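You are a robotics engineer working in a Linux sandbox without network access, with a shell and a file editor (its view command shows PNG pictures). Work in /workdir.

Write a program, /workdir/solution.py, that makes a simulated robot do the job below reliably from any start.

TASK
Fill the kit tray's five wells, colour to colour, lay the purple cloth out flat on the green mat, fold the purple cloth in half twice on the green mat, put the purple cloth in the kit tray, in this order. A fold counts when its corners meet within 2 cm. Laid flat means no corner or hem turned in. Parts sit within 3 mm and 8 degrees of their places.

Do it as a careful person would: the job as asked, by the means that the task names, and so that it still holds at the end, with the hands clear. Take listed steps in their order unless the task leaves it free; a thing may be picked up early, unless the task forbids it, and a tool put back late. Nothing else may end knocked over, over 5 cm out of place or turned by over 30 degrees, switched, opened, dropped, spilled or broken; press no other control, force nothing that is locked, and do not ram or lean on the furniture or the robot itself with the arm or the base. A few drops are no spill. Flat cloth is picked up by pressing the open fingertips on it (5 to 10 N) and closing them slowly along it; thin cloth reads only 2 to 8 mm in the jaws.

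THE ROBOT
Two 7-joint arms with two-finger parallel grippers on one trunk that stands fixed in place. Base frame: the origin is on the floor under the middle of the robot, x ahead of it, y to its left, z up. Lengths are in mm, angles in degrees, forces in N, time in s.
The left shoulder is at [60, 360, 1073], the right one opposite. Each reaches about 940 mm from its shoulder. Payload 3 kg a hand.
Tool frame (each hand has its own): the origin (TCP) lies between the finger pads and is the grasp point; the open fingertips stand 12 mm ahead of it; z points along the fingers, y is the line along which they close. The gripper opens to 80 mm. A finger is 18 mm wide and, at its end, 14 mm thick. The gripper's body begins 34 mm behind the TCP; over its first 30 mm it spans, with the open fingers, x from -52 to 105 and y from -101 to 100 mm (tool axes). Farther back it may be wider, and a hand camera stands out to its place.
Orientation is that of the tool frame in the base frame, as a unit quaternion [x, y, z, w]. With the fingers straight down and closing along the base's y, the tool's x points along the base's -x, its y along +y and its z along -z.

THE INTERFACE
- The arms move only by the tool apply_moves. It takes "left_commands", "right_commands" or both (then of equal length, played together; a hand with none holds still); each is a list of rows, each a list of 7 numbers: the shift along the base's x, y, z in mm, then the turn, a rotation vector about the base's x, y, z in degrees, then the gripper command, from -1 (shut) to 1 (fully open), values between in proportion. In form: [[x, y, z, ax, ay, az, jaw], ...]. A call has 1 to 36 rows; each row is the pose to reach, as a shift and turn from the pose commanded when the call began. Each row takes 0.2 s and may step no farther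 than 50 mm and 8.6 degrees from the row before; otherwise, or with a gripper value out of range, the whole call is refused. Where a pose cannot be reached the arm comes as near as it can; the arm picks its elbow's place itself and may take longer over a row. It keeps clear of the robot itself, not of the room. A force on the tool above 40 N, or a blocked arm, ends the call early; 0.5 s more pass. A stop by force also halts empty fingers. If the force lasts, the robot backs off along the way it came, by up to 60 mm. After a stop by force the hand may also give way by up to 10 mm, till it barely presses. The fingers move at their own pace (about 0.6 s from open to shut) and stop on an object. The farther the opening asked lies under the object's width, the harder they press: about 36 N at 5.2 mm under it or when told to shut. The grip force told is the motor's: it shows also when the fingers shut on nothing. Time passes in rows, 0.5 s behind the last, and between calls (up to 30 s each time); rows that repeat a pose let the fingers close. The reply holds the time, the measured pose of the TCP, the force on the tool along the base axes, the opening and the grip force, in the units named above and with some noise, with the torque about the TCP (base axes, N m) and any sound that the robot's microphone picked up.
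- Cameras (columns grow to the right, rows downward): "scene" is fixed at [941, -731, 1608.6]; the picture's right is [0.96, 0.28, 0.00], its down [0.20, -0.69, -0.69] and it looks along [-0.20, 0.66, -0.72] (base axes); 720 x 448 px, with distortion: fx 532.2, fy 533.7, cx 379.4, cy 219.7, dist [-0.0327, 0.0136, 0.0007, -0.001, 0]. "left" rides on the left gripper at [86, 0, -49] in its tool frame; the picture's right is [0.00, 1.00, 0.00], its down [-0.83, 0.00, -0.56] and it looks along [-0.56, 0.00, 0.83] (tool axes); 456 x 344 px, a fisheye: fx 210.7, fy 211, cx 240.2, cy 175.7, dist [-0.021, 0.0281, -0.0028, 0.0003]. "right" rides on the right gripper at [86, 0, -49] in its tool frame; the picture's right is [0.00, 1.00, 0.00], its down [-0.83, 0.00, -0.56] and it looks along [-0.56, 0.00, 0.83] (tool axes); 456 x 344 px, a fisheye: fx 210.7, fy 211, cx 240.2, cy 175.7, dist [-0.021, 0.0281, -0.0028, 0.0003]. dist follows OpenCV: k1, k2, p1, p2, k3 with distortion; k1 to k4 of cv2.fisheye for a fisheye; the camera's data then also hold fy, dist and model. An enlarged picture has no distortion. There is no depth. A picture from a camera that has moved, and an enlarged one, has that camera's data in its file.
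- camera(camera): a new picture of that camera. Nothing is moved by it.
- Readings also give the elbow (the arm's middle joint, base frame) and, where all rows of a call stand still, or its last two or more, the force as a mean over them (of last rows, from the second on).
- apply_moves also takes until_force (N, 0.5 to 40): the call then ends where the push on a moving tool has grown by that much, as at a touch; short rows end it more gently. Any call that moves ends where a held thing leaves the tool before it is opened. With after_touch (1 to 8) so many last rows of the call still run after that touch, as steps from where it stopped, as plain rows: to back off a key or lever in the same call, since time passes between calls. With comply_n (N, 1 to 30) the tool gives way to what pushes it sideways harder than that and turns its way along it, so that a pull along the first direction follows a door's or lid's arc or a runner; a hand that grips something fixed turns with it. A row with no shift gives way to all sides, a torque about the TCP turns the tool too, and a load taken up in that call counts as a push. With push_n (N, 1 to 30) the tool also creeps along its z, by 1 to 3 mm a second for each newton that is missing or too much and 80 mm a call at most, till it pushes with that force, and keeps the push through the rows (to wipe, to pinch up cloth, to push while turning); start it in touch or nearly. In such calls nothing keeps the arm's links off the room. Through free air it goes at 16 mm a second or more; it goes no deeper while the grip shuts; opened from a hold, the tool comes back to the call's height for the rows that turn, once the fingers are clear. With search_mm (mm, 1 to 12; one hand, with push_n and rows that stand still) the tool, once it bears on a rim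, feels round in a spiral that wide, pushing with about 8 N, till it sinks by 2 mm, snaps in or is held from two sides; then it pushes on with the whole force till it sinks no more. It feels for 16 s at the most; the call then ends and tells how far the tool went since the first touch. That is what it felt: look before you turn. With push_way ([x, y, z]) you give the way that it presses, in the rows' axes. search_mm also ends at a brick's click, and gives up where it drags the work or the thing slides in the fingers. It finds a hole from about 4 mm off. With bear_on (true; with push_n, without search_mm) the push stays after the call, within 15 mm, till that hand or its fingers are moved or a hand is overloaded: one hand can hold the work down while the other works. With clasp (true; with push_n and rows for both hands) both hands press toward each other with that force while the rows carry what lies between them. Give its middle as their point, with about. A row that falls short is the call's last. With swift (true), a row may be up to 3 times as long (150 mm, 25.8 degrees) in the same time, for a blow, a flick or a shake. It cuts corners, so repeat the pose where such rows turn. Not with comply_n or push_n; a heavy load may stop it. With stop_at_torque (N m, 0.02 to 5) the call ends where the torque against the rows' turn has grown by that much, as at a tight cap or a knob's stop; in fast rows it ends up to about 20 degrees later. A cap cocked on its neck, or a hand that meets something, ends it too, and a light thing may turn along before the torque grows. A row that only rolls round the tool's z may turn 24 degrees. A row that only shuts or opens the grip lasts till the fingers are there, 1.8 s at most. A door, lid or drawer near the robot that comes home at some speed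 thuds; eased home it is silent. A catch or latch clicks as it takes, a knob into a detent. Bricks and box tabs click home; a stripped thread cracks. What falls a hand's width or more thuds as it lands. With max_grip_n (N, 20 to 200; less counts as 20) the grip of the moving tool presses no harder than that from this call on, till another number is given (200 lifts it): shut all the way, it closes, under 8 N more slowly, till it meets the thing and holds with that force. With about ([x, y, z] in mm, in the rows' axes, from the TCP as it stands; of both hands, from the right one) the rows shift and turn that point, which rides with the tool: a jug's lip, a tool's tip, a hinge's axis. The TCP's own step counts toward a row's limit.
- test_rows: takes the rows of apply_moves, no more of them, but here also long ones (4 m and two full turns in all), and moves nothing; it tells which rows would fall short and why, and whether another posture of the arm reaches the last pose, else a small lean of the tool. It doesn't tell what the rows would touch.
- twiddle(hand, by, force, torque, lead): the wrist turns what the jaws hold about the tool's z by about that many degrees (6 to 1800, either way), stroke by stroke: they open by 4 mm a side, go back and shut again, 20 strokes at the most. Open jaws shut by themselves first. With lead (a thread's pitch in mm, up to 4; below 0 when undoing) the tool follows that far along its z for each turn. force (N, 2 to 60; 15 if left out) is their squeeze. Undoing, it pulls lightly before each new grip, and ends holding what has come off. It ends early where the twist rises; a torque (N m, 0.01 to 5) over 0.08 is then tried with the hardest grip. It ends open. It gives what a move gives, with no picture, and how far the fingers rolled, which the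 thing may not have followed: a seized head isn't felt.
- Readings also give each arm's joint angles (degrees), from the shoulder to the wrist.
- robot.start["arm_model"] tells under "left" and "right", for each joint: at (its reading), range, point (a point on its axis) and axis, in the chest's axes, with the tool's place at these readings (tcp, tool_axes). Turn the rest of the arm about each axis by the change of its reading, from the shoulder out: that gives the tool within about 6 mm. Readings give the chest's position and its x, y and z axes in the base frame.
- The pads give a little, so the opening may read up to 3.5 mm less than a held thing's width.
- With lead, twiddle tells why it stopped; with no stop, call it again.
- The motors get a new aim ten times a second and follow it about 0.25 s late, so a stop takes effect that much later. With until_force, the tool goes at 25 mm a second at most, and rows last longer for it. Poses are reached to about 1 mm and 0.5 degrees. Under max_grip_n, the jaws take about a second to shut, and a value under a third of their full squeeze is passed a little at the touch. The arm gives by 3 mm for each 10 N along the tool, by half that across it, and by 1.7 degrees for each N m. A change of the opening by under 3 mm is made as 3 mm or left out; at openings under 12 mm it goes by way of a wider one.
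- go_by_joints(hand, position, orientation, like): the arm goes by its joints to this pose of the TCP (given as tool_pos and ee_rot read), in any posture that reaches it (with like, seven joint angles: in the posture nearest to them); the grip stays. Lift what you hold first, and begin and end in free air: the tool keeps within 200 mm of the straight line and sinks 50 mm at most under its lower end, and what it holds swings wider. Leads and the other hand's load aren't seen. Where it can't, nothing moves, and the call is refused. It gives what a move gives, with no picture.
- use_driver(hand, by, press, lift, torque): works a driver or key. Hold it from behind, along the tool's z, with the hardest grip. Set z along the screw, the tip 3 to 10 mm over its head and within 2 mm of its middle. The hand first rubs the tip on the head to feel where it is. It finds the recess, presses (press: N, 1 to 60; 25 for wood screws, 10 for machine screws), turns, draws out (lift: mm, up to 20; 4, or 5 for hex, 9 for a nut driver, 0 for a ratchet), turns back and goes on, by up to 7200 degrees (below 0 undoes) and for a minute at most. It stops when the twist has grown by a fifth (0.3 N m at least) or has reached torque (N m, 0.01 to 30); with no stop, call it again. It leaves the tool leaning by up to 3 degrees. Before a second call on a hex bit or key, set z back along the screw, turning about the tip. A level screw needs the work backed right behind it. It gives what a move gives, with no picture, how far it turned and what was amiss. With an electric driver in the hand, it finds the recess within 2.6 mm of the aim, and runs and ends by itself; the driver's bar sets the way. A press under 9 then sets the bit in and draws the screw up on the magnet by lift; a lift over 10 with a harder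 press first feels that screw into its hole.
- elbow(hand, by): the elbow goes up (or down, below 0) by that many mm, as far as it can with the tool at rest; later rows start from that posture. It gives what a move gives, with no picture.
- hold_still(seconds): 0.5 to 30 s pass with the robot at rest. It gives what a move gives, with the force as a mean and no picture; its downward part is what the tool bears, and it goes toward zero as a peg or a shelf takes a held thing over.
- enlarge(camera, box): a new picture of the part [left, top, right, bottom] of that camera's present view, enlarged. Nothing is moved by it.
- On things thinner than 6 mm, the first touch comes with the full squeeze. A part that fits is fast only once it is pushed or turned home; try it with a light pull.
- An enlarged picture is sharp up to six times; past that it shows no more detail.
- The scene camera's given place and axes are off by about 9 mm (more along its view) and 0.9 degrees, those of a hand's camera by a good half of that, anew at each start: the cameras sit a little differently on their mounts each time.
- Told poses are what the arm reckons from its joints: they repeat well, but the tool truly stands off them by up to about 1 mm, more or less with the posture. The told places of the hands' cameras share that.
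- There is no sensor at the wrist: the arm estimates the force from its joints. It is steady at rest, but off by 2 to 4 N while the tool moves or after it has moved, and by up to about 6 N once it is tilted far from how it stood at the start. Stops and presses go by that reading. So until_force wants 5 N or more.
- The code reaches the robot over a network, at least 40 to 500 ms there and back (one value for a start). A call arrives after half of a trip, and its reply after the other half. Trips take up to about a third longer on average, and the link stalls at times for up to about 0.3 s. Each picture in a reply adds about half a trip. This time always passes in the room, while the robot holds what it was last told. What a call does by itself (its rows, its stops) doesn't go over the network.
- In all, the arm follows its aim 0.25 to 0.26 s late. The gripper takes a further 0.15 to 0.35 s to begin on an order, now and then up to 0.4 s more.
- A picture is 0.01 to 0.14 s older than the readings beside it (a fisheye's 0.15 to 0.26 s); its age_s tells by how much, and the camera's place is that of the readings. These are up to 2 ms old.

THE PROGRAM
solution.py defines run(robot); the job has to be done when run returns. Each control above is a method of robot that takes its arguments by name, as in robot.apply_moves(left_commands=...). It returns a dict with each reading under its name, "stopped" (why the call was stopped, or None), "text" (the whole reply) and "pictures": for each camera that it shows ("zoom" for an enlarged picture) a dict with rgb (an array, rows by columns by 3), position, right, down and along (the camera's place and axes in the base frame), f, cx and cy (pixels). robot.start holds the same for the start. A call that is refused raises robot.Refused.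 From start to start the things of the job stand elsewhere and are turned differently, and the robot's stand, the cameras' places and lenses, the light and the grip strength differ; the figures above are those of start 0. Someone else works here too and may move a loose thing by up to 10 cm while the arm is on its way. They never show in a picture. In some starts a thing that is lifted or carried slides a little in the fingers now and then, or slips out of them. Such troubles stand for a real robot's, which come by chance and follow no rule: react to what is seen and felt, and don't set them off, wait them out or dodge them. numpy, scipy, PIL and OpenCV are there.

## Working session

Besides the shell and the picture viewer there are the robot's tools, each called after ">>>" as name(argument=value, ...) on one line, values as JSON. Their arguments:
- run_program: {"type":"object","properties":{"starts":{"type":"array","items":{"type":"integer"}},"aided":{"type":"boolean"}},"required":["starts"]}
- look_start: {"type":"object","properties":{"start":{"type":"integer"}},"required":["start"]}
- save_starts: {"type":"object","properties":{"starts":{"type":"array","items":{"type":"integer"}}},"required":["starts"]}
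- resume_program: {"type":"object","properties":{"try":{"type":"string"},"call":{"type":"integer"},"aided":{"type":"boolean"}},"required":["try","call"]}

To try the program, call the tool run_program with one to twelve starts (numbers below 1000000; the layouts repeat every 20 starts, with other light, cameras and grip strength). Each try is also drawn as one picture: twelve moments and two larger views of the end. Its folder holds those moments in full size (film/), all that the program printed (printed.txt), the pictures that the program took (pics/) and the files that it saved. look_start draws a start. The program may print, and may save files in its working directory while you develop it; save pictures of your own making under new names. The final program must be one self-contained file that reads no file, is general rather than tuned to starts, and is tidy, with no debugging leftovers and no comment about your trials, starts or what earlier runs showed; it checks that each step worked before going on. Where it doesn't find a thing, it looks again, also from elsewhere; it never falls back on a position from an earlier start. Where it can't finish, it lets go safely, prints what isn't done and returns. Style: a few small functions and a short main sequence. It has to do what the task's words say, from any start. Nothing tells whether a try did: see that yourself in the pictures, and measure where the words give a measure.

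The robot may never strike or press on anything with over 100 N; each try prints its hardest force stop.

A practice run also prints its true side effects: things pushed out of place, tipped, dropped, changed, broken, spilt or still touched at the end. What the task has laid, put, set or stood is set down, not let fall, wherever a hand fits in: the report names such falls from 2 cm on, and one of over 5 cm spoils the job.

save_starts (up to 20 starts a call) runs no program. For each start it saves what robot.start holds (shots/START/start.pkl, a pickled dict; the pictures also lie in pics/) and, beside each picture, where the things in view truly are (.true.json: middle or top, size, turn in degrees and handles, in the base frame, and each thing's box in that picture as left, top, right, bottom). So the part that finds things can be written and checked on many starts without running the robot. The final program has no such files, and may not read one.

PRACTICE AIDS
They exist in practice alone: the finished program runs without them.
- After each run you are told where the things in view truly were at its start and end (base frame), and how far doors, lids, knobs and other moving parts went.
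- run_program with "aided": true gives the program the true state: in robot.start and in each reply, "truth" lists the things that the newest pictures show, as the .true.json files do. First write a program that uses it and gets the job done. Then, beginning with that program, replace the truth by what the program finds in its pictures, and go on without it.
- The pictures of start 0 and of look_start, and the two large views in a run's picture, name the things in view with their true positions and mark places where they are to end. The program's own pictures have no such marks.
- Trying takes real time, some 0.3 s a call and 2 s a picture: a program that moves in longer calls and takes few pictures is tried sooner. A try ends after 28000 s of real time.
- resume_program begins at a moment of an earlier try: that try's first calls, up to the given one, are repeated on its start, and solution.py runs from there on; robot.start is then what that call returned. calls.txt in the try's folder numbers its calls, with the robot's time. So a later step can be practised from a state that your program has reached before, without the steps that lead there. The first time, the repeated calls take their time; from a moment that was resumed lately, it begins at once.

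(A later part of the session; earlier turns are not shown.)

View /workdir/dev/m0.png

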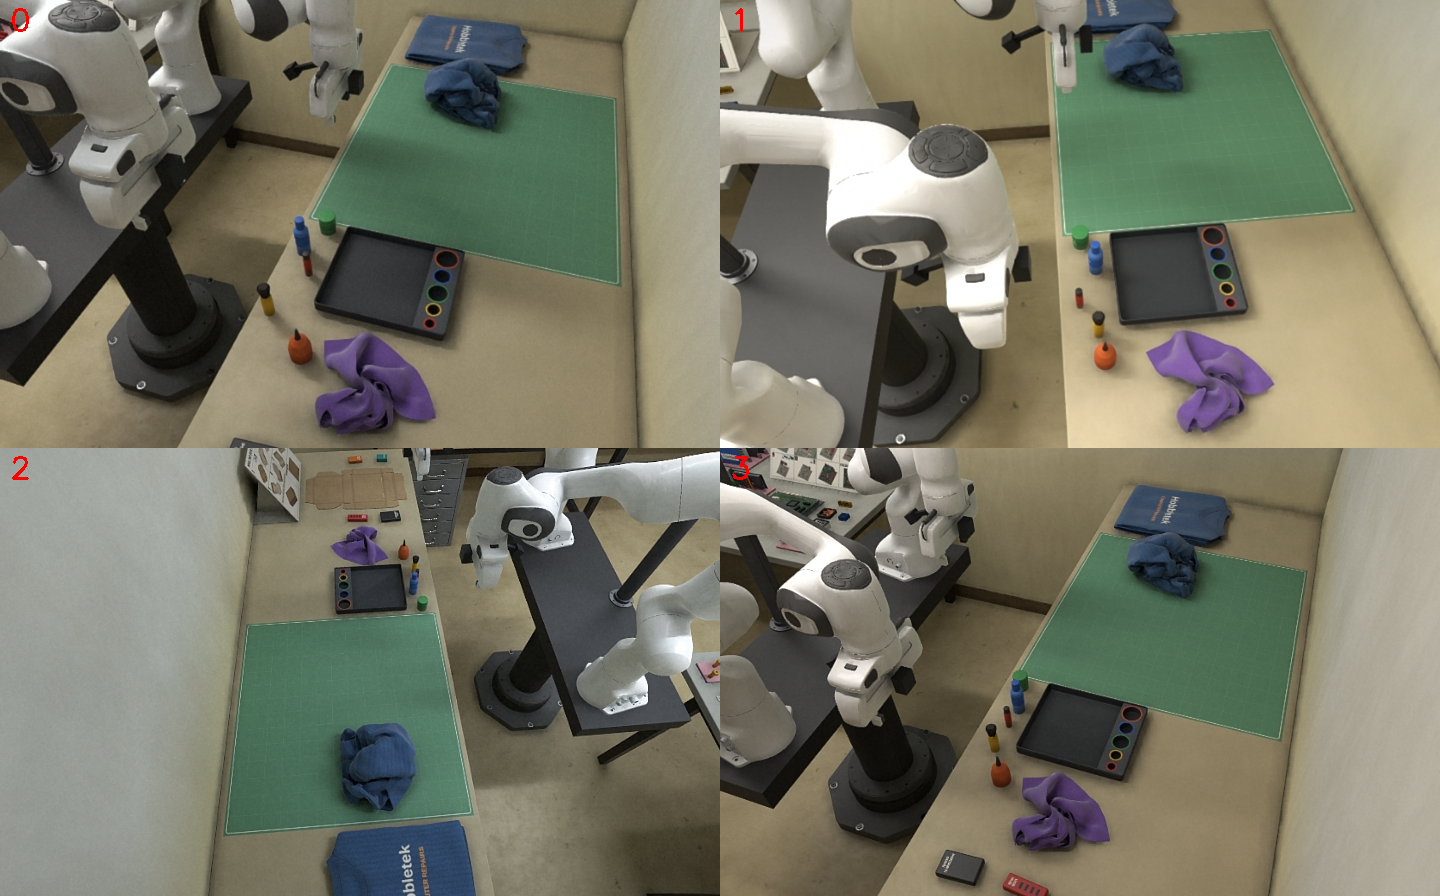

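View /workdir/dev/m1.png

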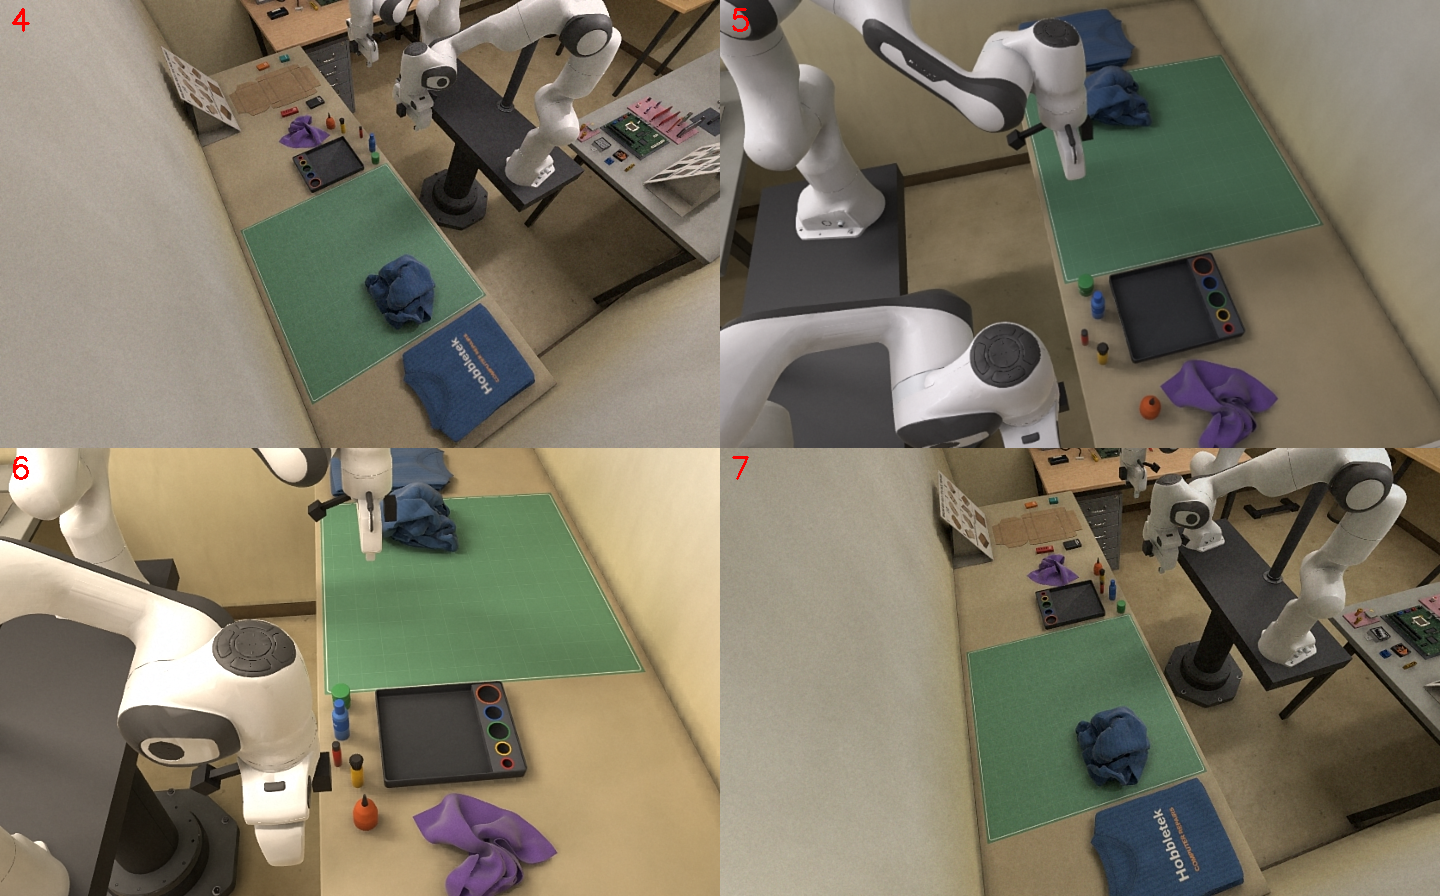

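View /workdir/dev/m2.png

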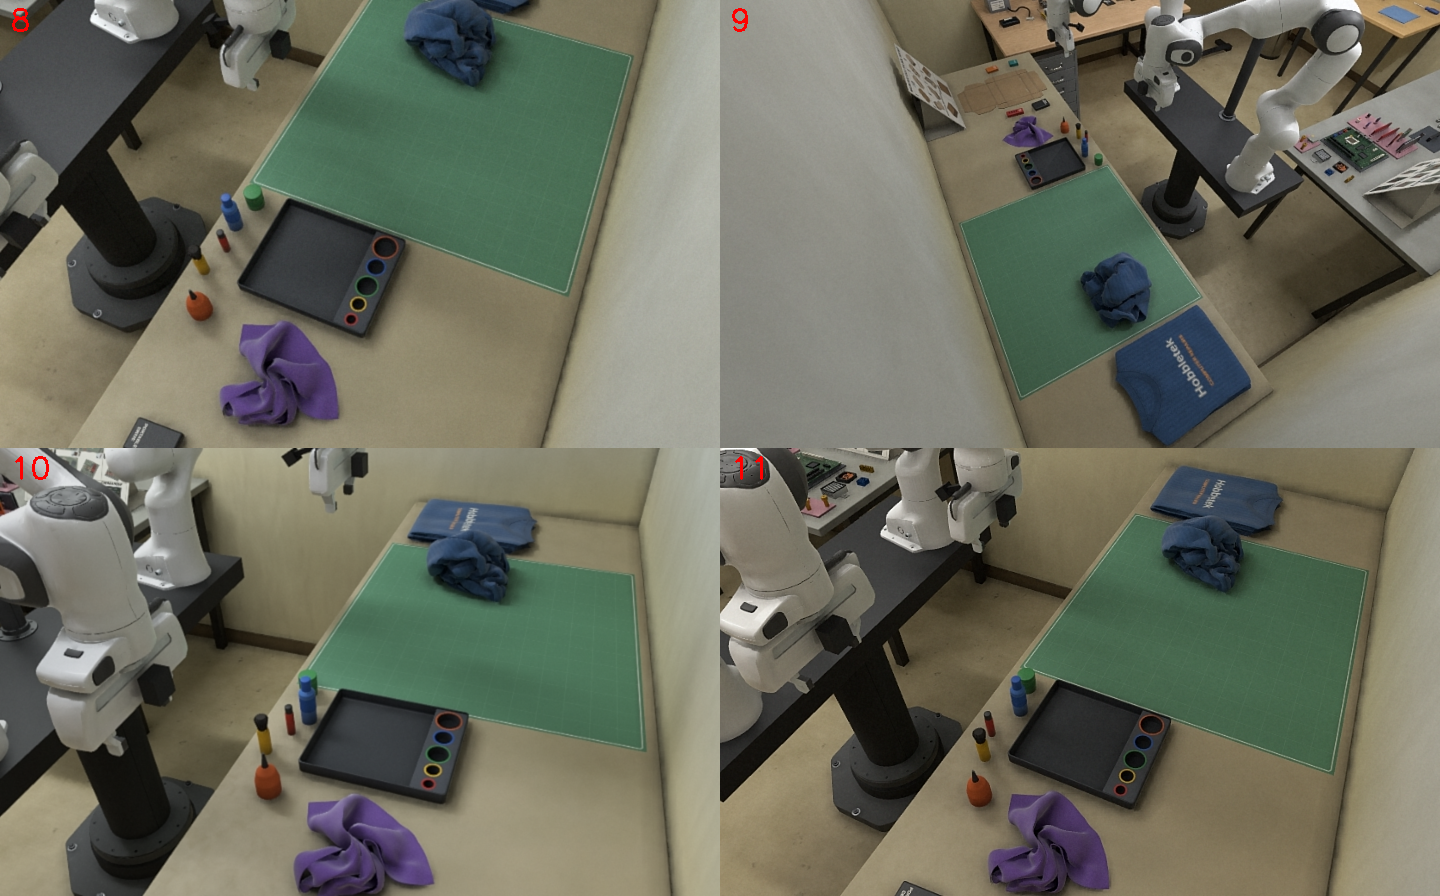

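View /workdir/dev/m3.png

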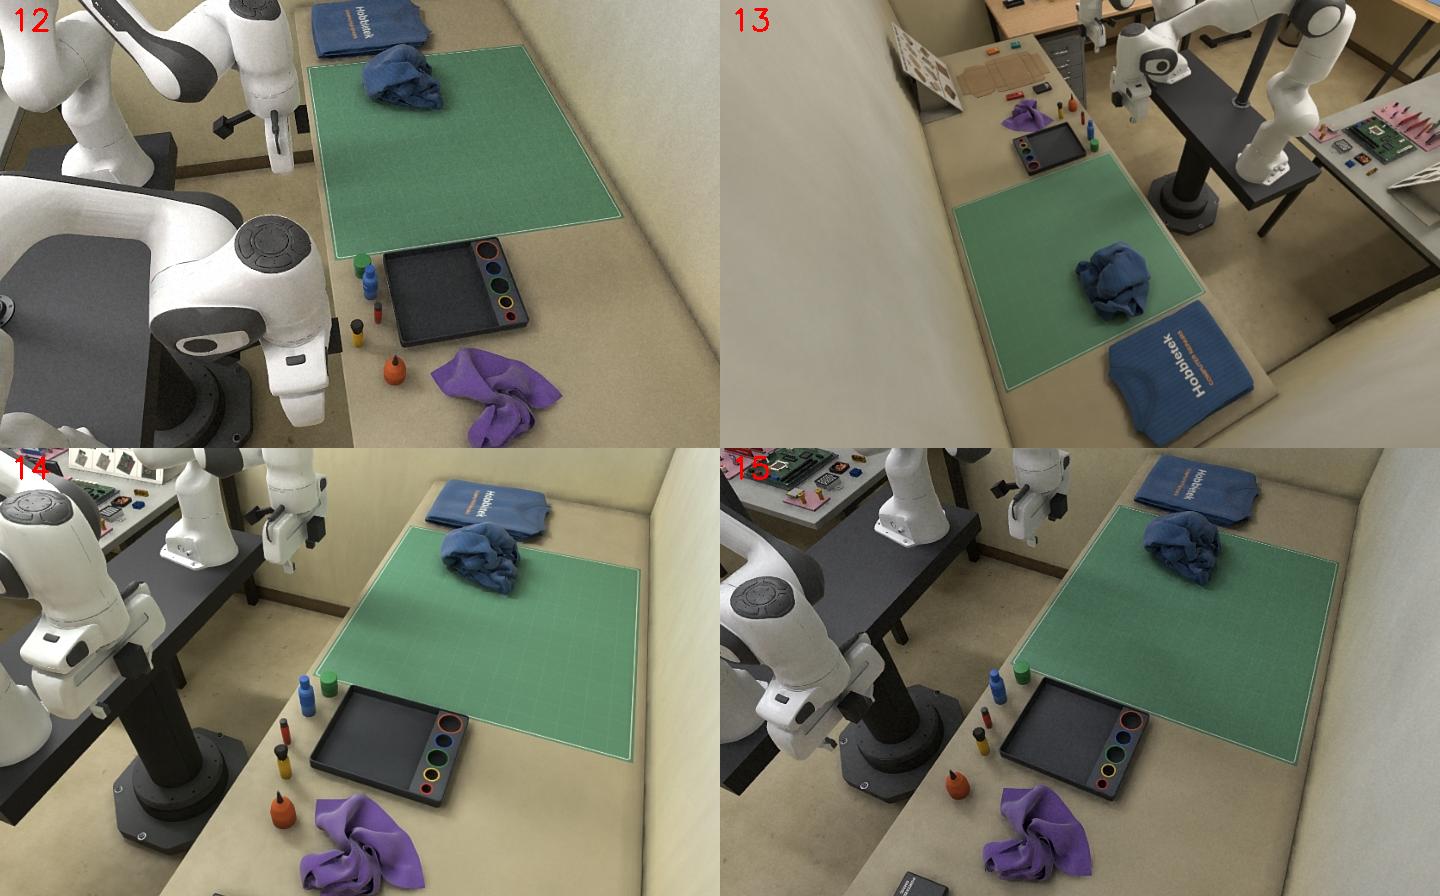

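View /workdir/dev/m4.png

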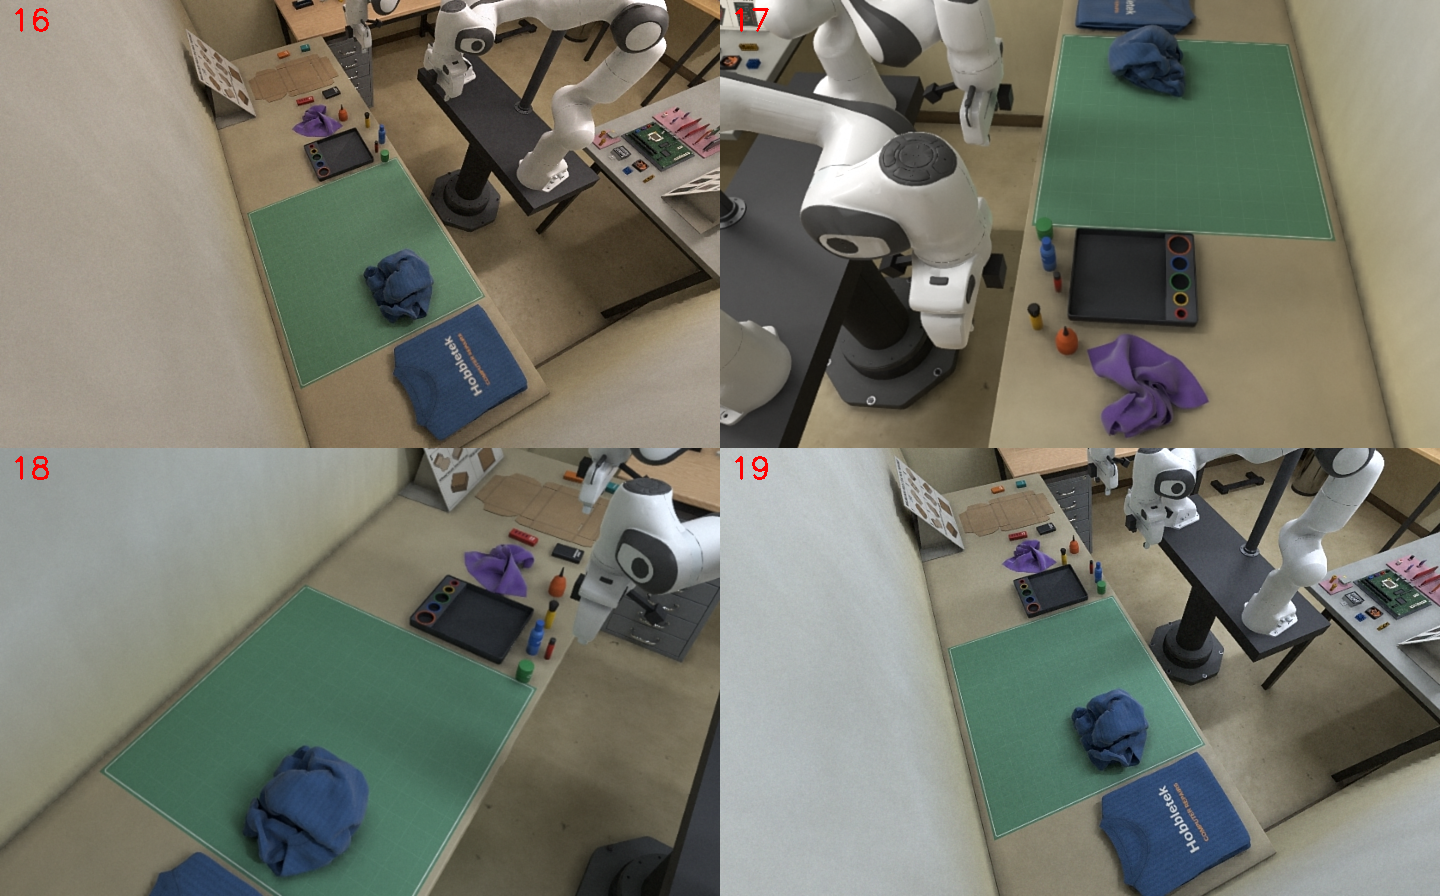

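```bash
cd /workdir; cat > dev/tr.py <<'E'
import json,pickle
names={}
for i in range(20):
    T={}
    for c in ['scene','left','right']:
        for t in json.load(open(f'shots/{i}/pics/000_{c}.true.json'))['things']:
            T[t['name']+('_top' if 'top' in t else '')]=t
    for k,v in T.items(): names.setdefault(k,[]).append((i,v))
for k,l in names.items():
    print('==',k,len(l))
    for i,v in (l if k in('kit tray','purple cloth','green mat_top','gel pot') else l[:3]):
        print(i,{a:b for a,b in v.items() if a not in('name','box','corners','tilt')})
for i in range(20):
    s=pickle.load(open(f'shots/{i}/start.pkl','rb'))
    print(i,s['left_tool_pos'],s['right_tool_pos'],s['chest position'],s['arm_model']['left']['point'][0],s['pictures']['scene']['position'],s['pictures']['scene']['f'],s['pictures']['left']['f'],s['pictures']['left']['rgb'].shape)
E
python3 dev/tr.py | sed 's/\.0//g'
```

```text
== air bulb 20
0 {'centre': [661, -312, 784], 'size': [42, 42, 88], 'yaw': -93, 'foot_top_z': [740, 828]}
1 {'centre': [611, -280, 784], 'size': [42, 42, 88], 'yaw': -108, 'foot_top_z': [740, 828]}
2 {'centre': [630, -276, 784], 'size': [42, 42, 88], 'yaw': -98, 'foot_top_z': [740, 828]}
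== pocket spray 20
0 {'centre': [574, -82, 790], 'size': [30, 30, 100], 'yaw': -85, 'foot_top_z': [740, 840]}
1 {'centre': [611, -80, 790], 'size': [30, 30, 100], 'yaw': -107, 'foot_top_z': [740, 840]}
2 {'centre': [615, -91, 790], 'size': [30, 30, 100], 'yaw': -91, 'foot_top_z': [740, 840]}
== gel pot 20
0 {'centre': [602, -9, 763], 'size': [37, 37, 46], 'yaw': -107, 'foot_top_z': [740, 786]}
1 {'centre': [584, -12, 763], 'size': [37, 37, 46], 'yaw': -77, 'foot_top_z': [740, 786]}
2 {'centre': [592, -15, 763], 'size': [37, 37, 46], 'yaw': -98, 'foot_top_z': [740, 786]}
3 {'centre': [577, -22, 763], 'size': [37, 37, 46], 'yaw': -103, 'foot_top_z': [740, 786]}
4 {'centre': [585, -21, 763], 'size': [37, 37, 46], 'yaw': -94, 'foot_top_z': [740, 786]}
5 {'centre': [591, -17, 763], 'size': [37, 37, 46], 'yaw': -67, 'foot_top_z': [740, 786]}
6 {'centre': [579, -18, 763], 'size': [37, 37, 46], 'yaw': -101, 'foot_top_z': [740, 786]}
7 {'centre': [576, -15, 763], 'size': [37, 37, 46], 'yaw': -82, 'foot_top_z': [740, 786]}
8 {'centre': [585, -32, 763], 'size': [37, 37, 46], 'yaw': -81, 'foot_top_z': [740, 786]}
9 {'centre': [579, -16, 763], 'size': [37, 37, 46], 'yaw': -70, 'foot_top_z': [740, 786]}
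10 {'centre': [582, -10, 763], 'size': [37, 37, 46], 'yaw': -92, 'foot_top_z': [740, 786]}
11 {'centre': [591, -36, 763], 'size': [37, 37, 46], 'yaw': -74, 'foot_top_z': [740, 786]}
12 {'centre': [601, -29, 763], 'size': [37, 37, 46], 'yaw': -99, 'foot_top_z': [740, 786]}
13 {'centre': [602, -28, 763], 'size': [37, 37, 46], 'yaw': -67, 'foot_top_z': [740, 786]}
14 {'centre': [603, -22, 763], 'size': [37, 37, 46], 'yaw': -92, 'foot_top_z': [740, 786]}
15 {'centre': [597, -16, 763], 'size': [37, 37, 46], 'yaw': -96, 'foot_top_z': [740, 786]}
16 {'centre': [599, 0, 763], 'size': [37, 37, 46], 'yaw': -67, 'foot_top_z': [740, 786]}
17 {'centre': [579, -15, 763], 'size': [37, 37, 46], 'yaw': -92, 'foot_top_z': [740, 786]}
18 {'centre': [586, -1, 763], 'size': [37, 37, 46], 'yaw': -92, 'foot_top_z': [740, 786]}
19 {'centre': [580, -29, 763], 'size': [37, 37, 46], 'yaw': -102, 'foot_top_z': [740, 786]}
== key brush 20
0 {'centre': [567, -243, 781], 'size': [24, 24, 83], 'yaw': -90, 'foot_top_z': [740, 823]}
1 {'centre': [604, -225, 781], 'size': [24, 24, 83], 'yaw': -92, 'foot_top_z': [740, 823]}
2 {'centre': [597, -188, 781], 'size': [24, 24, 83], 'yaw': -81, 'foot_top_z': [740, 823]}
== lens pen 20
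0 {'centre': [606, -135, 773], 'size': [16, 16, 66], 'yaw': -105, 'foot_top_z': [740, 806]}
1 {'centre': [571, -161, 773], 'size': [16, 16, 66], 'yaw': -89, 'foot_top_z': [740, 806]}
2 {'centre': [597, -139, 773], 'size': [16, 16, 66], 'yaw': -86, 'foot_top_z': [740, 806]}
== purple cloth 20
0 {'centre': [796, -354, 760], 'top_z': 803, 'own_corners': [[742, -428, 742], [810, -381, 741], [921, -359, 741], [690, -273, 741]], 'lies_open': 0.31}
1 {'centre': [796, -354, 760], 'top_z': 803, 'own_corners': [[742, -428, 742], [810, -381, 741], [921, -359, 741], [690, -273, 741]], 'lies_open': 0.31}
2 {'centre': [796, -354, 760], 'top_z': 803, 'own_corners': [[742, -428, 742], [810, -381, 741], [921, -359, 741], [690, -273, 741]], 'lies_open': 0.31}
3 {'centre': [796, -354, 760], 'top_z': 803, 'own_corners': [[742, -428, 742], [810, -380, 741], [921, -359, 741], [690, -272, 741]], 'lies_open': 0.31}
4 {'centre': [796, -354, 760], 'top_z': 803, 'own_corners': [[742, -428, 742], [810, -380, 741], [921, -359, 741], [690, -272, 741]], 'lies_open': 0.31}
5 {'centre': [796, -354, 760], 'top_z': 803, 'own_corners': [[742, -428, 742], [810, -380, 741], [921, -359, 741], [690, -272, 741]], 'lies_open': 0.31}
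6 {'centre': [796, -354, 760], 'top_z': 803, 'own_corners': [[742, -428, 742], [810, -380, 741], [921, -359, 741], [690, -272, 741]], 'lies_open': 0.31}
7 {'centre': [796, -354, 760], 'top_z': 803, 'own_corners': [[742, -428, 742], [810, -381, 741], [921, -359, 741], [690, -273, 741]], 'lies_open': 0.31}
8 {'centre': [796, -354, 760], 'top_z': 803, 'own_corners': [[742, -428, 742], [810, -380, 741], [921, -359, 741], [690, -272, 741]], 'lies_open': 0.31}
9 {'centre': [796, -354, 760], 'top_z': 803, 'own_corners': [[742, -428, 742], [810, -381, 741], [921, -359, 741], [690, -273, 741]], 'lies_open': 0.31}
10 {'centre': [796, -354, 760], 'top_z': 803, 'own_corners': [[742, -428, 742], [810, -381, 741], [921, -359, 741], [690, -273, 741]], 'lies_open': 0.31}
11 {'centre': [796, -354, 760], 'top_z': 803, 'own_corners': [[742, -428, 742], [810, -380, 741], [921, -359, 741], [690, -272, 741]], 'lies_open': 0.31}
12 {'centre': [796, -354, 760], 'top_z': 803, 'own_corners': [[742, -428, 742], [810, -381, 741], [921, -359, 741], [690, -273, 741]], 'lies_open': 0.31}
13 {'centre': [796, -354, 760], 'top_z': 803, 'own_corners': [[742, -428, 742], [810, -380, 741], [921, -359, 741], [690, -272, 741]], 'lies_open': 0.31}
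14 {'centre': [796, -354, 760], 'top_z': 803, 'own_corners': [[742, -428, 742], [810, -380, 741], [921, -359, 741], [690, -272, 741]], 'lies_open': 0.31}
15 {'centre': [796, -354, 760], 'top_z': 803, 'own_corners': [[742, -428, 742], [810, -380, 741], [921, -359, 741], [690, -272, 741]], 'lies_open': 0.31}
16 {'centre': [796, -354, 760], 'top_z': 803, 'own_corners': [[742, -428, 742], [810, -381, 741], [921, -359, 741], [690, -273, 741]], 'lies_open': 0.31}
17 {'centre': [796, -354, 760], 'top_z': 803, 'own_corners': [[742, -428, 742], [810, -380, 741], [921, -359, 741], [690, -272, 741]], 'lies_open': 0.31}
18 {'centre': [796, -354, 760], 'top_z': 803, 'own_corners': [[742, -428, 742], [810, -380, 741], [921, -359, 741], [690, -272, 741]], 'lies_open': 0.31}
19 {'centre': [796, -354, 760], 'top_z': 803, 'own_corners': [[742, -428, 742], [810, -381, 741], [921, -359, 741], [690, -273, 741]], 'lies_open': 0.31}
== green mat_top 20
0 {'top': [885, 360, 740], 'size': [700, 680], 'yaw': -90}
1 {'top': [885, 360, 740], 'size': [700, 680], 'yaw': -90}
2 {'top': [885, 360, 740], 'size': [700, 680], 'yaw': -90}
3 {'top': [885, 360, 740], 'size': [700, 680], 'yaw': -90}
4 {'top': [885, 360, 740], 'size': [700, 680], 'yaw': -90}
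5 {'top': [885, 360, 740], 'size': [700, 680], 'yaw': -90}
6 {'top': [885, 360, 740], 'size': [700, 680], 'yaw': -90}
7 {'top': [885, 360, 740], 'size': [700, 680], 'yaw': -90}
8 {'top': [885, 360, 740], 'size': [700, 680], 'yaw': -90}
9 {'top': [885, 360, 740], 'size': [700, 680], 'yaw': -90}
10 {'top': [885, 360, 740], 'size': [700, 680], 'yaw': -90}
11 {'top': [885, 360, 740], 'size': [700, 680], 'yaw': -90}
12 {'top': [885, 360, 740], 'size': [700, 680], 'yaw': -90}
13 {'top': [885, 360, 740], 'size': [700, 680], 'yaw': -90}
14 {'top': [885, 360, 740], 'size': [700, 680], 'yaw': -90}
15 {'top': [885, 360, 740], 'size': [700, 680], 'yaw': -90}
16 {'top': [885, 360, 740], 'size': [700, 680], 'yaw': -90}
17 {'top': [885, 360, 740], 'size': [700, 680], 'yaw': -90}
18 {'top': [885, 360, 740], 'size': [700, 680], 'yaw': -90}
19 {'top': [885, 360, 740], 'size': [700, 680], 'yaw': -90}
== kit tray_top 20
0 {'top': [745, -110, 744], 'size': [204, 190], 'yaw': -90}
1 {'top': [745, -110, 744], 'size': [204, 190], 'yaw': -90}
2 {'top': [745, -110, 744], 'size': [204, 190], 'yaw': -90}
== kit tray 7
0 {'centre': [776, -110, 753], 'size': [210, 258, 26], 'yaw': -90, 'foot_top_z': [740, 766]}
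5 {'centre': [776, -110, 753], 'size': [210, 258, 26], 'yaw': -90, 'foot_top_z': [740, 766]}
6 {'centre': [776, -110, 753], 'size': [210, 258, 26], 'yaw': -90, 'foot_top_z': [740, 766]}
8 {'centre': [776, -110, 753], 'size': [210, 258, 26], 'yaw': -90, 'foot_top_z': [740, 766]}
13 {'centre': [776, -110, 753], 'size': [210, 258, 26], 'yaw': -90, 'foot_top_z': [740, 766]}
14 {'centre': [776, -110, 753], 'size': [210, 258, 26], 'yaw': -90, 'foot_top_z': [740, 766]}
18 {'centre': [776, -110, 753], 'size': [210, 258, 26], 'yaw': -90, 'foot_top_z': [740, 766]}
== portable drive 20
0 {'centre': [660, -510, 748], 'size': [54, 84, 17], 'yaw': -86, 'foot_top_z': [740, 757]}
1 {'centre': [660, -510, 748], 'size': [54, 84, 17], 'yaw': -86, 'foot_top_z': [740, 757]}
2 {'centre': [660, -510, 748], 'size': [54, 84, 17], 'yaw': -86, 'foot_top_z': [740, 757]}
== usb hub 9
2 {'centre': [800, -510, 749], 'size': [32, 86, 18], 'yaw': -95, 'foot_top_z': [740, 758]}
3 {'centre': [800, -510, 749], 'size': [32, 86, 18], 'yaw': -95, 'foot_top_z': [740, 758]}
6 {'centre': [800, -510, 749], 'size': [32, 86, 18], 'yaw': -95, 'foot_top_z': [740, 758]}
== flat mailing box left front ear 15
2 {'centre': [643, -601, 741], 'handles': [[621, -610, 741]], 'moves': 'turns', 'axis': [0, 1, 0], 'pivot': [672, -601, 741], 'now': -0, 'shut_open': [90, 0]}
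3 {'centre': [644, -601, 741], 'handles': [[621, -610, 741]], 'moves': 'turns', 'axis': [0, 1, 0], 'pivot': [672, -600, 741], 'now': -0, 'shut_open': [90, 0]}
4 {'centre': [644, -601, 741], 'handles': [[621, -610, 741]], 'moves': 'turns', 'axis': [0, 1, 0], 'pivot': [672, -600, 741], 'now': -0, 'shut_open': [90, 0]}
== flat mailing box left side 7
3 {'centre': [740, -601, 741], 'moves': 'turns', 'axis': [1, 0, 0], 'pivot': [740, -623, 741], 'now': 0, 'shut_open': [90, 0]}
6 {'centre': [740, -601, 741], 'moves': 'turns', 'axis': [1, 0, 0], 'pivot': [740, -623, 741], 'now': 0, 'shut_open': [90, 0]}
9 {'centre': [740, -601, 741], 'moves': 'turns', 'axis': [1, 0, 0], 'pivot': [740, -624, 741], 'now': 0, 'shut_open': [90, 0]}
== blue t-shirt 1
6 {'centre': [804, 554, 786], 'top_z': 881, 'own_corners': [[902, 511, 742], [870, 530, 741], [900, 594, 770], [900, 579, 744]], 'lies_open': 0.12, 'neck': [745, 576, 819]}
== flat mailing box inner wall 2
10 {'centre': [594, -725, 741], 'handles': [[580, -725, 741]], 'moves': 'turns', 'axis': [0, 1, 0], 'pivot': [617, -725, 741], 'now': 0, 'shut_open': [90, 0]}
16 {'centre': [594, -725, 741], 'handles': [[580, -725, 741]], 'moves': 'turns', 'axis': [0, 1, 0], 'pivot': [617, -725, 741], 'now': 0, 'shut_open': [90, 0]}
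== flat mailing box wall top 2
10 {'centre': [620, -725, 741], 'moves': 'turns', 'axis': [0, 1, 0], 'pivot': [623, -725, 741], 'now': -0, 'shut_open': [90, 0]}
16 {'centre': [620, -725, 741], 'moves': 'turns', 'axis': [0, 1, 0], 'pivot': [623, -725, 741], 'now': -0, 'shut_open': [90, 0]}
== flat mailing box front wall 2
10 {'centre': [646, -725, 741], 'moves': 'turns', 'axis': [0, 1, 0], 'pivot': [668, -725, 741], 'now': -0, 'shut_open': [90, 0]}
16 {'centre': [646, -725, 741], 'moves': 'turns', 'axis': [0, 1, 0], 'pivot': [668, -725, 741], 'now': -0, 'shut_open': [90, 0]}
== flat mailing box left back ear 1
10 {'centre': [834, -601, 741], 'handles': [[853, -611, 741]], 'moves': 'turns', 'axis': [0, -1, 0], 'pivot': [808, -601, 741], 'now': 0, 'shut_open': [90, 0]}
0 [594.5, 119.1, 979.2] [464.2, -290.5, 1064.2] [0.2, 0.1, 1072.9] [60, 360, 0] [ 941.  -731.  1608.6] 532.2 210.7 (344, 456, 3)
1 [578.8, 169.9, 1070.1] [460.5, -287, 1071.7] [0.1, -0.1, 1073] [60, 360, 0] [ 571.7 -629.2 1714. ] 521 210.7 (344, 456, 3)
2 [495.6, 137, 1079.5] [593.4, -335.5, 1082] [0.1, -0, 1073] [60, 360, 0] [ 828.5  859.5 1846.5] 386.9 210.7 (344, 456, 3)
3 [405.2, 60.9, 1070.2] [509, -377.9, 1052.2] [-0.2, -0.1, 1073] [60, 360, 0] [1112.5 -948.9 1885.3] 609 210.7 (344, 456, 3)
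4 [480.1, 66.8, 1009.4] [456.9, -333.9, 1025.9] [0.1, 0, 1073.1] [60, 360, 0] [1033.4  804.7 1851.1] 322.3 210.7 (344, 456, 3)
5 [594.5, 137.6, 1046.9] [445.9, -332, 1017.8] [0, -0.1, 1073] [60, 360, 0] [ 501.  -524.  1787.8] 492.5 210.7 (344, 456, 3)
6 [651.8, 181.5, 993.4] [517.6, -361.9, 997] [-0.1, -0, 1072.9] [60, 360, 0] [ 603.  -714.2 1639.3] 556.6 210.7 (344, 456, 3)
7 [481.8, 53.9, 1026.3] [436.4, -324.1, 1087.3] [-0.1, -0, 1072.9] [60, 360, 0] [ 951.5  917.3 1788.6] 335 210.7 (344, 456, 3)
8 [573.1, 110.8, 990.3] [455.7, -378.2, 1043.6] [0.1, 0, 1073.1] [60, 360, 0] [1073. -569. 1770.] 609 210.7 (344, 456, 3)
9 [405.8, 62.2, 1071.4] [553.1, -413.1, 1070.2] [0, 0.2, 1073] [60, 360, 0] [1048.9  866.3 1810.4] 318.7 210.7 (344, 456, 3)
10 [599.3, 166.7, 1084.5] [543.5, -411.7, 1004] [0.1, -0.1, 1072.8] [60, 360, 0] [ 999.9 -850.5 1497.1] 594.5 210.7 (344, 456, 3)
11 [479.4, 74.8, 1031.9] [488, -353, 1083.9] [0, -0, 1073] [60, 360, 0] [1051.2 -685.4 1632.1] 548.1 210.7 (344, 456, 3)
12 [478.9, 76, 1026.7] [482.2, -327.6, 1012.9] [0.1, 0, 1072.9] [60, 360, 0] [ 529.2 -632.8 1697.5] 526.3 210.7 (344, 456, 3)
13 [535.5, 101.9, 1015.9] [454.4, -358.3, 1003.2] [-0.2, 0.1, 1072.9] [60, 360, 0] [1023.1  907.2 1778.4] 335.8 210.7 (344, 456, 3)
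14 [511.5, 79.9, 1003.7] [446.9, -354.6, 1027.4] [-0, 0.1, 1073] [60, 360, 0] [ 979.5 -741.3 1589. ] 535.1 210.7 (344, 456, 3)
15 [576.5, 171.2, 1032.2] [482.3, -355.9, 982.3] [-0.1, 0.2, 1073] [60, 360, 0] [1037.5 -620.3 1711.7] 518.1 210.7 (344, 456, 3)
16 [407, 53.1, 1085.2] [520.7, -422.9, 1020.7] [0.1, -0.1, 1072.8] [60, 360, 0] [ 994.3  838.6 1846.1] 321.8 210.7 (344, 456, 3)
17 [479, 77.5, 992.9] [538.9, -317.7, 1055.6] [-0.1, 0, 1073.1] [60, 360, 0] [ 737.4 -641.4 1729.9] 525.7 210.7 (344, 456, 3)
18 [481.9, 56.9, 1027.9] [609.8, -332.6, 1042] [0.1, 0, 1073] [60, 360, 0] [ 423.1  904.8 1738.4] 559.9 210.7 (344, 456, 3)
19 [481.3, 62.3, 1045] [477.4, -263.1, 1054.1] [0.1, -0.1, 1073] [60, 360, 0] [1005.8  907.  1783.6] 339.3 210.7 (344, 456, 3)
```

```bash
cd /workdir; cat > dev/lib0.py <<'E'
import time
import numpy as np, cv2
from scipy.spatial.transform import Rotation as Rot, Slerp

def tool_rot(heading=0.0, tilt=0.0):
    """fingers down, leaning `tilt` toward `heading`; closing axis level"""
    return Rot.from_euler('z', heading, degrees=True) * Rot.from_euler('y', 180 - tilt, degrees=True)

class Bot:
    def __init__(s, robot):
        s.r = robot; s.last = robot.start
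        s.pos = {h: np.array(s.last[h+'_tool_pos'], float) for h in ('left','right')}
        s.rot = {h: Rot.from_quat(s.last[h+'_ee_rot']) for h in ('left','right')}
        s.jaw = {h: s.last[h+'_width']/40-1 for h in ('left','right')}
    def sync(s, rep):
        s.last = rep
        for h in ('left','right'):
            s.pos[h] = np.array(rep[h+'_tool_pos'], float); s.rot[h] = Rot.from_quat(rep[h+'_ee_rot'])
    def go(s, hand, pos=None, rot=None, jaw=None, step=40, turn=7, hold=0, **kw):
        p0, r0 = s.pos[hand], s.rot[hand]
        pos = p0 if pos is None else np.array(pos, float); rot = r0 if rot is None else rot
        jaw = s.jaw[hand] if jaw is None else jaw
        rv = (rot*r0.inv()).as_rotvec(degrees=True)
        n = int(max(1, np.ceil(np.linalg.norm(pos-p0)/step), np.ceil(np.linalg.norm(rv)/turn)))
        rows = [[*((pos-p0)*k/n), *(rv*k/n), jaw] for k in range(1, n+1)]
        rows += [rows[-1]]*hold
        rows = [[float(v) for v in r] for r in rows]
        t=time.time()
        rep = s.r.apply_moves(**{hand+'_commands': rows}, **kw)
        s.jaw[hand] = jaw; s.sync(rep)
        print(f"go {hand} n={len(rows)} t={rep['t']} real={time.time()-t:.1f} want={np.round(pos,1)} got={rep[hand+'_tool_pos']} F={rep[hand+'_force']} w={rep[hand+'_width']} stop={rep['stopped']} pics={list(rep.get('pictures',{}))}")
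        return rep
E
cat dev/lib0.py > solution.py; cat >> solution.py <<'E'

import pickle, os
def run(robot):
    print(os.getcwd(), dir(robot))
    b = Bot(robot)
    rep=b.go('right', [700,-150,980], tool_rot(0,0), hold=1)
    print(rep['text']); print(rep.keys())
    t=time.time(); p=robot.camera(camera='right'); print(time.time()-t, p['text'], p.keys())
    t=time.time(); z=robot.enlarge(camera='right', box=[140,100,340,250]); print(time.time()-t, z['text'], {k:(v if k!='rgb' else v.shape) for k,v in z['pictures']['zoom'].items()})
    b.go('right', [800,-110,930], tool_rot(0,0), hold=1)
    p=robot.camera(camera='right')
    z=robot.enlarge(camera='right', box=[120,60,360,240])
    z=robot.enlarge(camera='scene', box=[240,190,480,350])
    z=robot.enlarge(camera='scene', box=[240,200,360,380])
    b.go('right', [760,-350,980], tool_rot(0,-15), hold=1)
    p=robot.camera(camera='right')
    z=robot.enlarge(camera='right', box=[120,80,360,260])
    print(robot.test_rows(right_commands=[[113,240,-190,0,-15,0,1]])['text'])
E
```

```text
(no output)
```

>>> run_program(starts=[0], aided=true)

```text
start 0: the program ran to its end; ended at 8 s after 12 calls; force stops 0; side effects: none; picture: runs/002_start0/film.png
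truly, at the start (base frame, mm): air bulb middle [661.0, -312.0, 784.0], turned -93.0 degrees; pocket spray middle [574.0, -82.0, 790.0], turned -85.0 degrees; gel pot middle [602.0, -9.0, 763.0], turned -107.0 degrees; key brush middle [567.0, -243.0, 781.0], turned -90.0 degrees; lens pen middle [606.0, -135.0, 773.0], turned -105.0 degrees; purple cloth middle [796.0, -354.0, 760.0], its own corners [[742.0, -428.0, 742.0], [810.0, -381.0, 741.0], [921.0, -359.0, 741.0], [690.0, -273.0, 741.0]], 31% lying open; green mat top [885.0, 360.0, 740.0], turned -90.0 degrees; kit tray top [745.0, -110.0, 744.0], turned -90.0 degrees; kit tray middle [776.0, -110.0, 753.0], turned -90.0 degrees; portable drive middle [660.0, -510.0, 748.0], turned -86.0 degrees
truly, at the end (base frame, mm): air bulb middle [661.0, -312.0, 784.0], turned -93.0 degrees; pocket spray middle [574.0, -82.0, 790.0], turned -85.0 degrees; gel pot middle [602.0, -9.0, 763.0], turned -107.0 degrees; key brush middle [567.0, -243.0, 781.0], turned -90.0 degrees; lens pen middle [606.0, -135.0, 773.0], turned -105.0 degrees; purple cloth middle [796.0, -354.0, 760.0], its own corners [[742.0, -428.0, 742.0], [810.0, -381.0, 741.0], [921.0, -359.0, 741.0], [690.0, -273.0, 741.0]], 31% lying open; green mat top [885.0, 360.0, 740.0], turned -90.0 degrees; kit tray top [745.0, -110.0, 744.0], turned -90.0 degrees; usb hub middle [800.0, -510.0, 749.0], turned -95.0 degrees; portable drive middle [660.0, -510.0, 748.0], turned -86.0 degrees; kit tray middle [776.0, -110.0, 753.0], turned -90.0 degrees; flat mailing box left side middle [740.0, -601.0, 741.0], turned to 0.0 degrees (shut 90.0, open 0.0); flat mailing box left back ear middle [834.0, -601.0, 741.0], turned to 0.0 degrees (shut 90.0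, open 0.0); flat mailing box left front ear middle [643.0, -601.0, 741.0], turned to -0.0 degrees (shut 90.0, open 0.0); flat mailing box left lid wing middle [926.0, -611.0, 741.0], turned to 0.0 degrees (shut 90.0, open 0.0); flat mailing box middle [740.0, -725.0, 741.0], turned -90.0 degrees
truly, parts that move: flat mailing box left side turns from 90 (shut) to 0 (open) degrees: 0 at the start, 0 to 0 on the way, 0 at the end; flat mailing box left back ear turns from 90 (shut) to 0 (open) degrees: 0 at the start, 0 to 0 on the way, 0 at the end; flat mailing box left lid wing turns from 90 (shut) to 0 (open) degrees: 0 at the start, 0 to 0 on the way, 0 at the end; flat mailing box left front ear turns from 90 (shut) to 0 (open) degrees: -0 at the start, -0 to -0 on the way, -0 at the end
__', '__dir__', '__doc__', '__eq__', '__firstlineno__', '__format__', '__ge__', '__getattr__', '__getattribute__', '__getstate__', '__gt__', '__hash__', '__init__', '__init_subclass__', '__le__', '__lt__', '__module__', '__ne__', '__new__', '__reduce__', '__reduce_ex__', '__repr__', '__setattr__', '__sizeof__', '__static_attributes__', '__str__', '__subclasshook__', '__weakref__', '_answer', '_n', 'start']
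go right n=9 t=2.5 real=2.3 want=[ 700. -150.  980.] got=[699.6, -150.0, 979.4] F=[0.1, -0.3, 0.6] w=80.0 stop=None pics=[]
t: 2.5
left_tool_pos: [594.7, 119.4, 979.4]
left_ee_rot: [0.0, 1.0, 0.0, 0.0]
left_force: [0.3, -0.2, 0.0]
left_wrist_torque: [-0.1, 0.03, -0.09]
left_width: 80.0
left_finger_force: 0.0
left_joint angles: [19.1, 12.4, 5.4, 116.7, -1.5, 51.0, 25.2]
left_elbow: [196.9, 304.0, 1363.9]
right_tool_pos: [699.6, -150.0, 979.4]
right_ee_rot: [0.0, 1.0, 0.0, -0.001]
right_force: [0.1, -0.3, 0.6]
right_wrist_torque: [0.05, 0.05, -0.09]
right_width: 80.0
right_finger_force: 0.1
right_joint angles: [10.5, 27.0, 9.0, 95.0, -4.8, 58.5, 21.1]
right_elbow: [270.1, -308.1, 1318.1]
right joints allow a turn about the tool's z of: [110.0, -250.0]
chest position: [0.2, 0.2, 1072.9]
chest axes: [[1.0, 0.0001, 0.0], [-0.0001, 1.0, 0.0], [0.0, 0.0, 1.0]]
dict_keys(['stopped', 'text', 't', 'left_tool_pos', 'left_ee_rot', 'left_force', 'left_wrist_torque', 'left_width', 'left_finger_force', 'left_joint angles', 'left_elbow', 'right_tool_pos', 'right_ee_rot', 'right_force', 'right_wrist_torque', 'right_width', 'right_finger_force', 'right_joint angles', 'right_elbow', "right joints allow a turn about the tool's z of", 'chest position', 'chest axes', 'truth', 'pictures'])
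1.246797800064087 taken dict_keys(['stopped', 'text', 'taken', 'truth', 'pictures'])
1.2657418251037598 1.99 times; it has an f, cx and cy of its own {'position': array([ 614.5, -150.1, 1028.3]), 'right': array([0.0013, 1.    , 0.0024]), 'down': array([ 0.8275, -0.0025,  0.5614]), 'along': array([ 0.5613,  0.0013, -0.8275]), 'f': 420.2, 'cx': 228.5, 'cy': 229.5, 'age_s': 0.172, 'rgb': (456, 456, 3)}
go right n=4 t=4.4 real=1.5 want=[ 800. -110.  930.] got=[800.3, -109.7, 930.1] F=[0.0, -0.6, -0.3] w=80.0 stop=None pics=[]
go right n=8 t=7.3 real=2.3 want=[ 760. -350.  980.] got=[759.9, -350.4, 980.9] F=[-0.2, 0.5, 0.6] w=80.0 stop=None pics=[]
right hand would fall short: row 1 (row 1: the arm is stretched; short by 117.0 mm and 5.0 degrees; no clear posture reaches the last pose from here)
```

```bash
cd /workdir; ls runs runs/002_start0 runs/002_start0/*/; cat runs/002_start0/calls.txt | cut -c1-200; head -c 300 runs/002_start0/printed.txt
```

```text
runs:
002_start0

runs/002_start0:
calls.txt
film
film.png
pics
printed.txt
solution.py

runs/002_start0/film/:
00_0s.png
01_0s.png
02_0s.png
03_7s.png
04_7s.png
05_7s.png
06_7s.png
07_7s.png
08_7s.png
09_8s.png
10_8s.png
11_8s.png

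runs/002_start0/pics/:
000_left.json
000_left.png
000_right.json
000_right.png
000_scene.json
000_scene.png
002_right.json
002_right.png
003_zoom.json
003_zoom.png
005_right.json
005_right.png
006_zoom.json
006_zoom.png
007_zoom.json
007_zoom.png
008_zoom.json
008_zoom.png
011_right.json
011_right.png
012_zoom.json
012_zoom.png
1 2.5 s apply_moves
2 2.6 s camera
3 2.9 s enlarge
4 4.4 s apply_moves
5 4.5 s camera
6 4.6 s enlarge
7 4.8 s enlarge
8 4.9 s enlarge
9 7.3 s apply_moves
10 7.4 s camera
11 7.5 s enlarge
12 7.7 s test_rows
/workdir/runs/002_start0 ['Refused', '__class__', '__delattr__', '__dict__', '__dir__', '__doc__', '__eq__', '__firstlineno__', '__format__', '__ge__', '__getattr__', '__getattribute__', '__getstate__', '__gt__', '__hash__', '__init__', '__init_subclass__', '__le__', '__lt__', '__module__', '__ne__'
```

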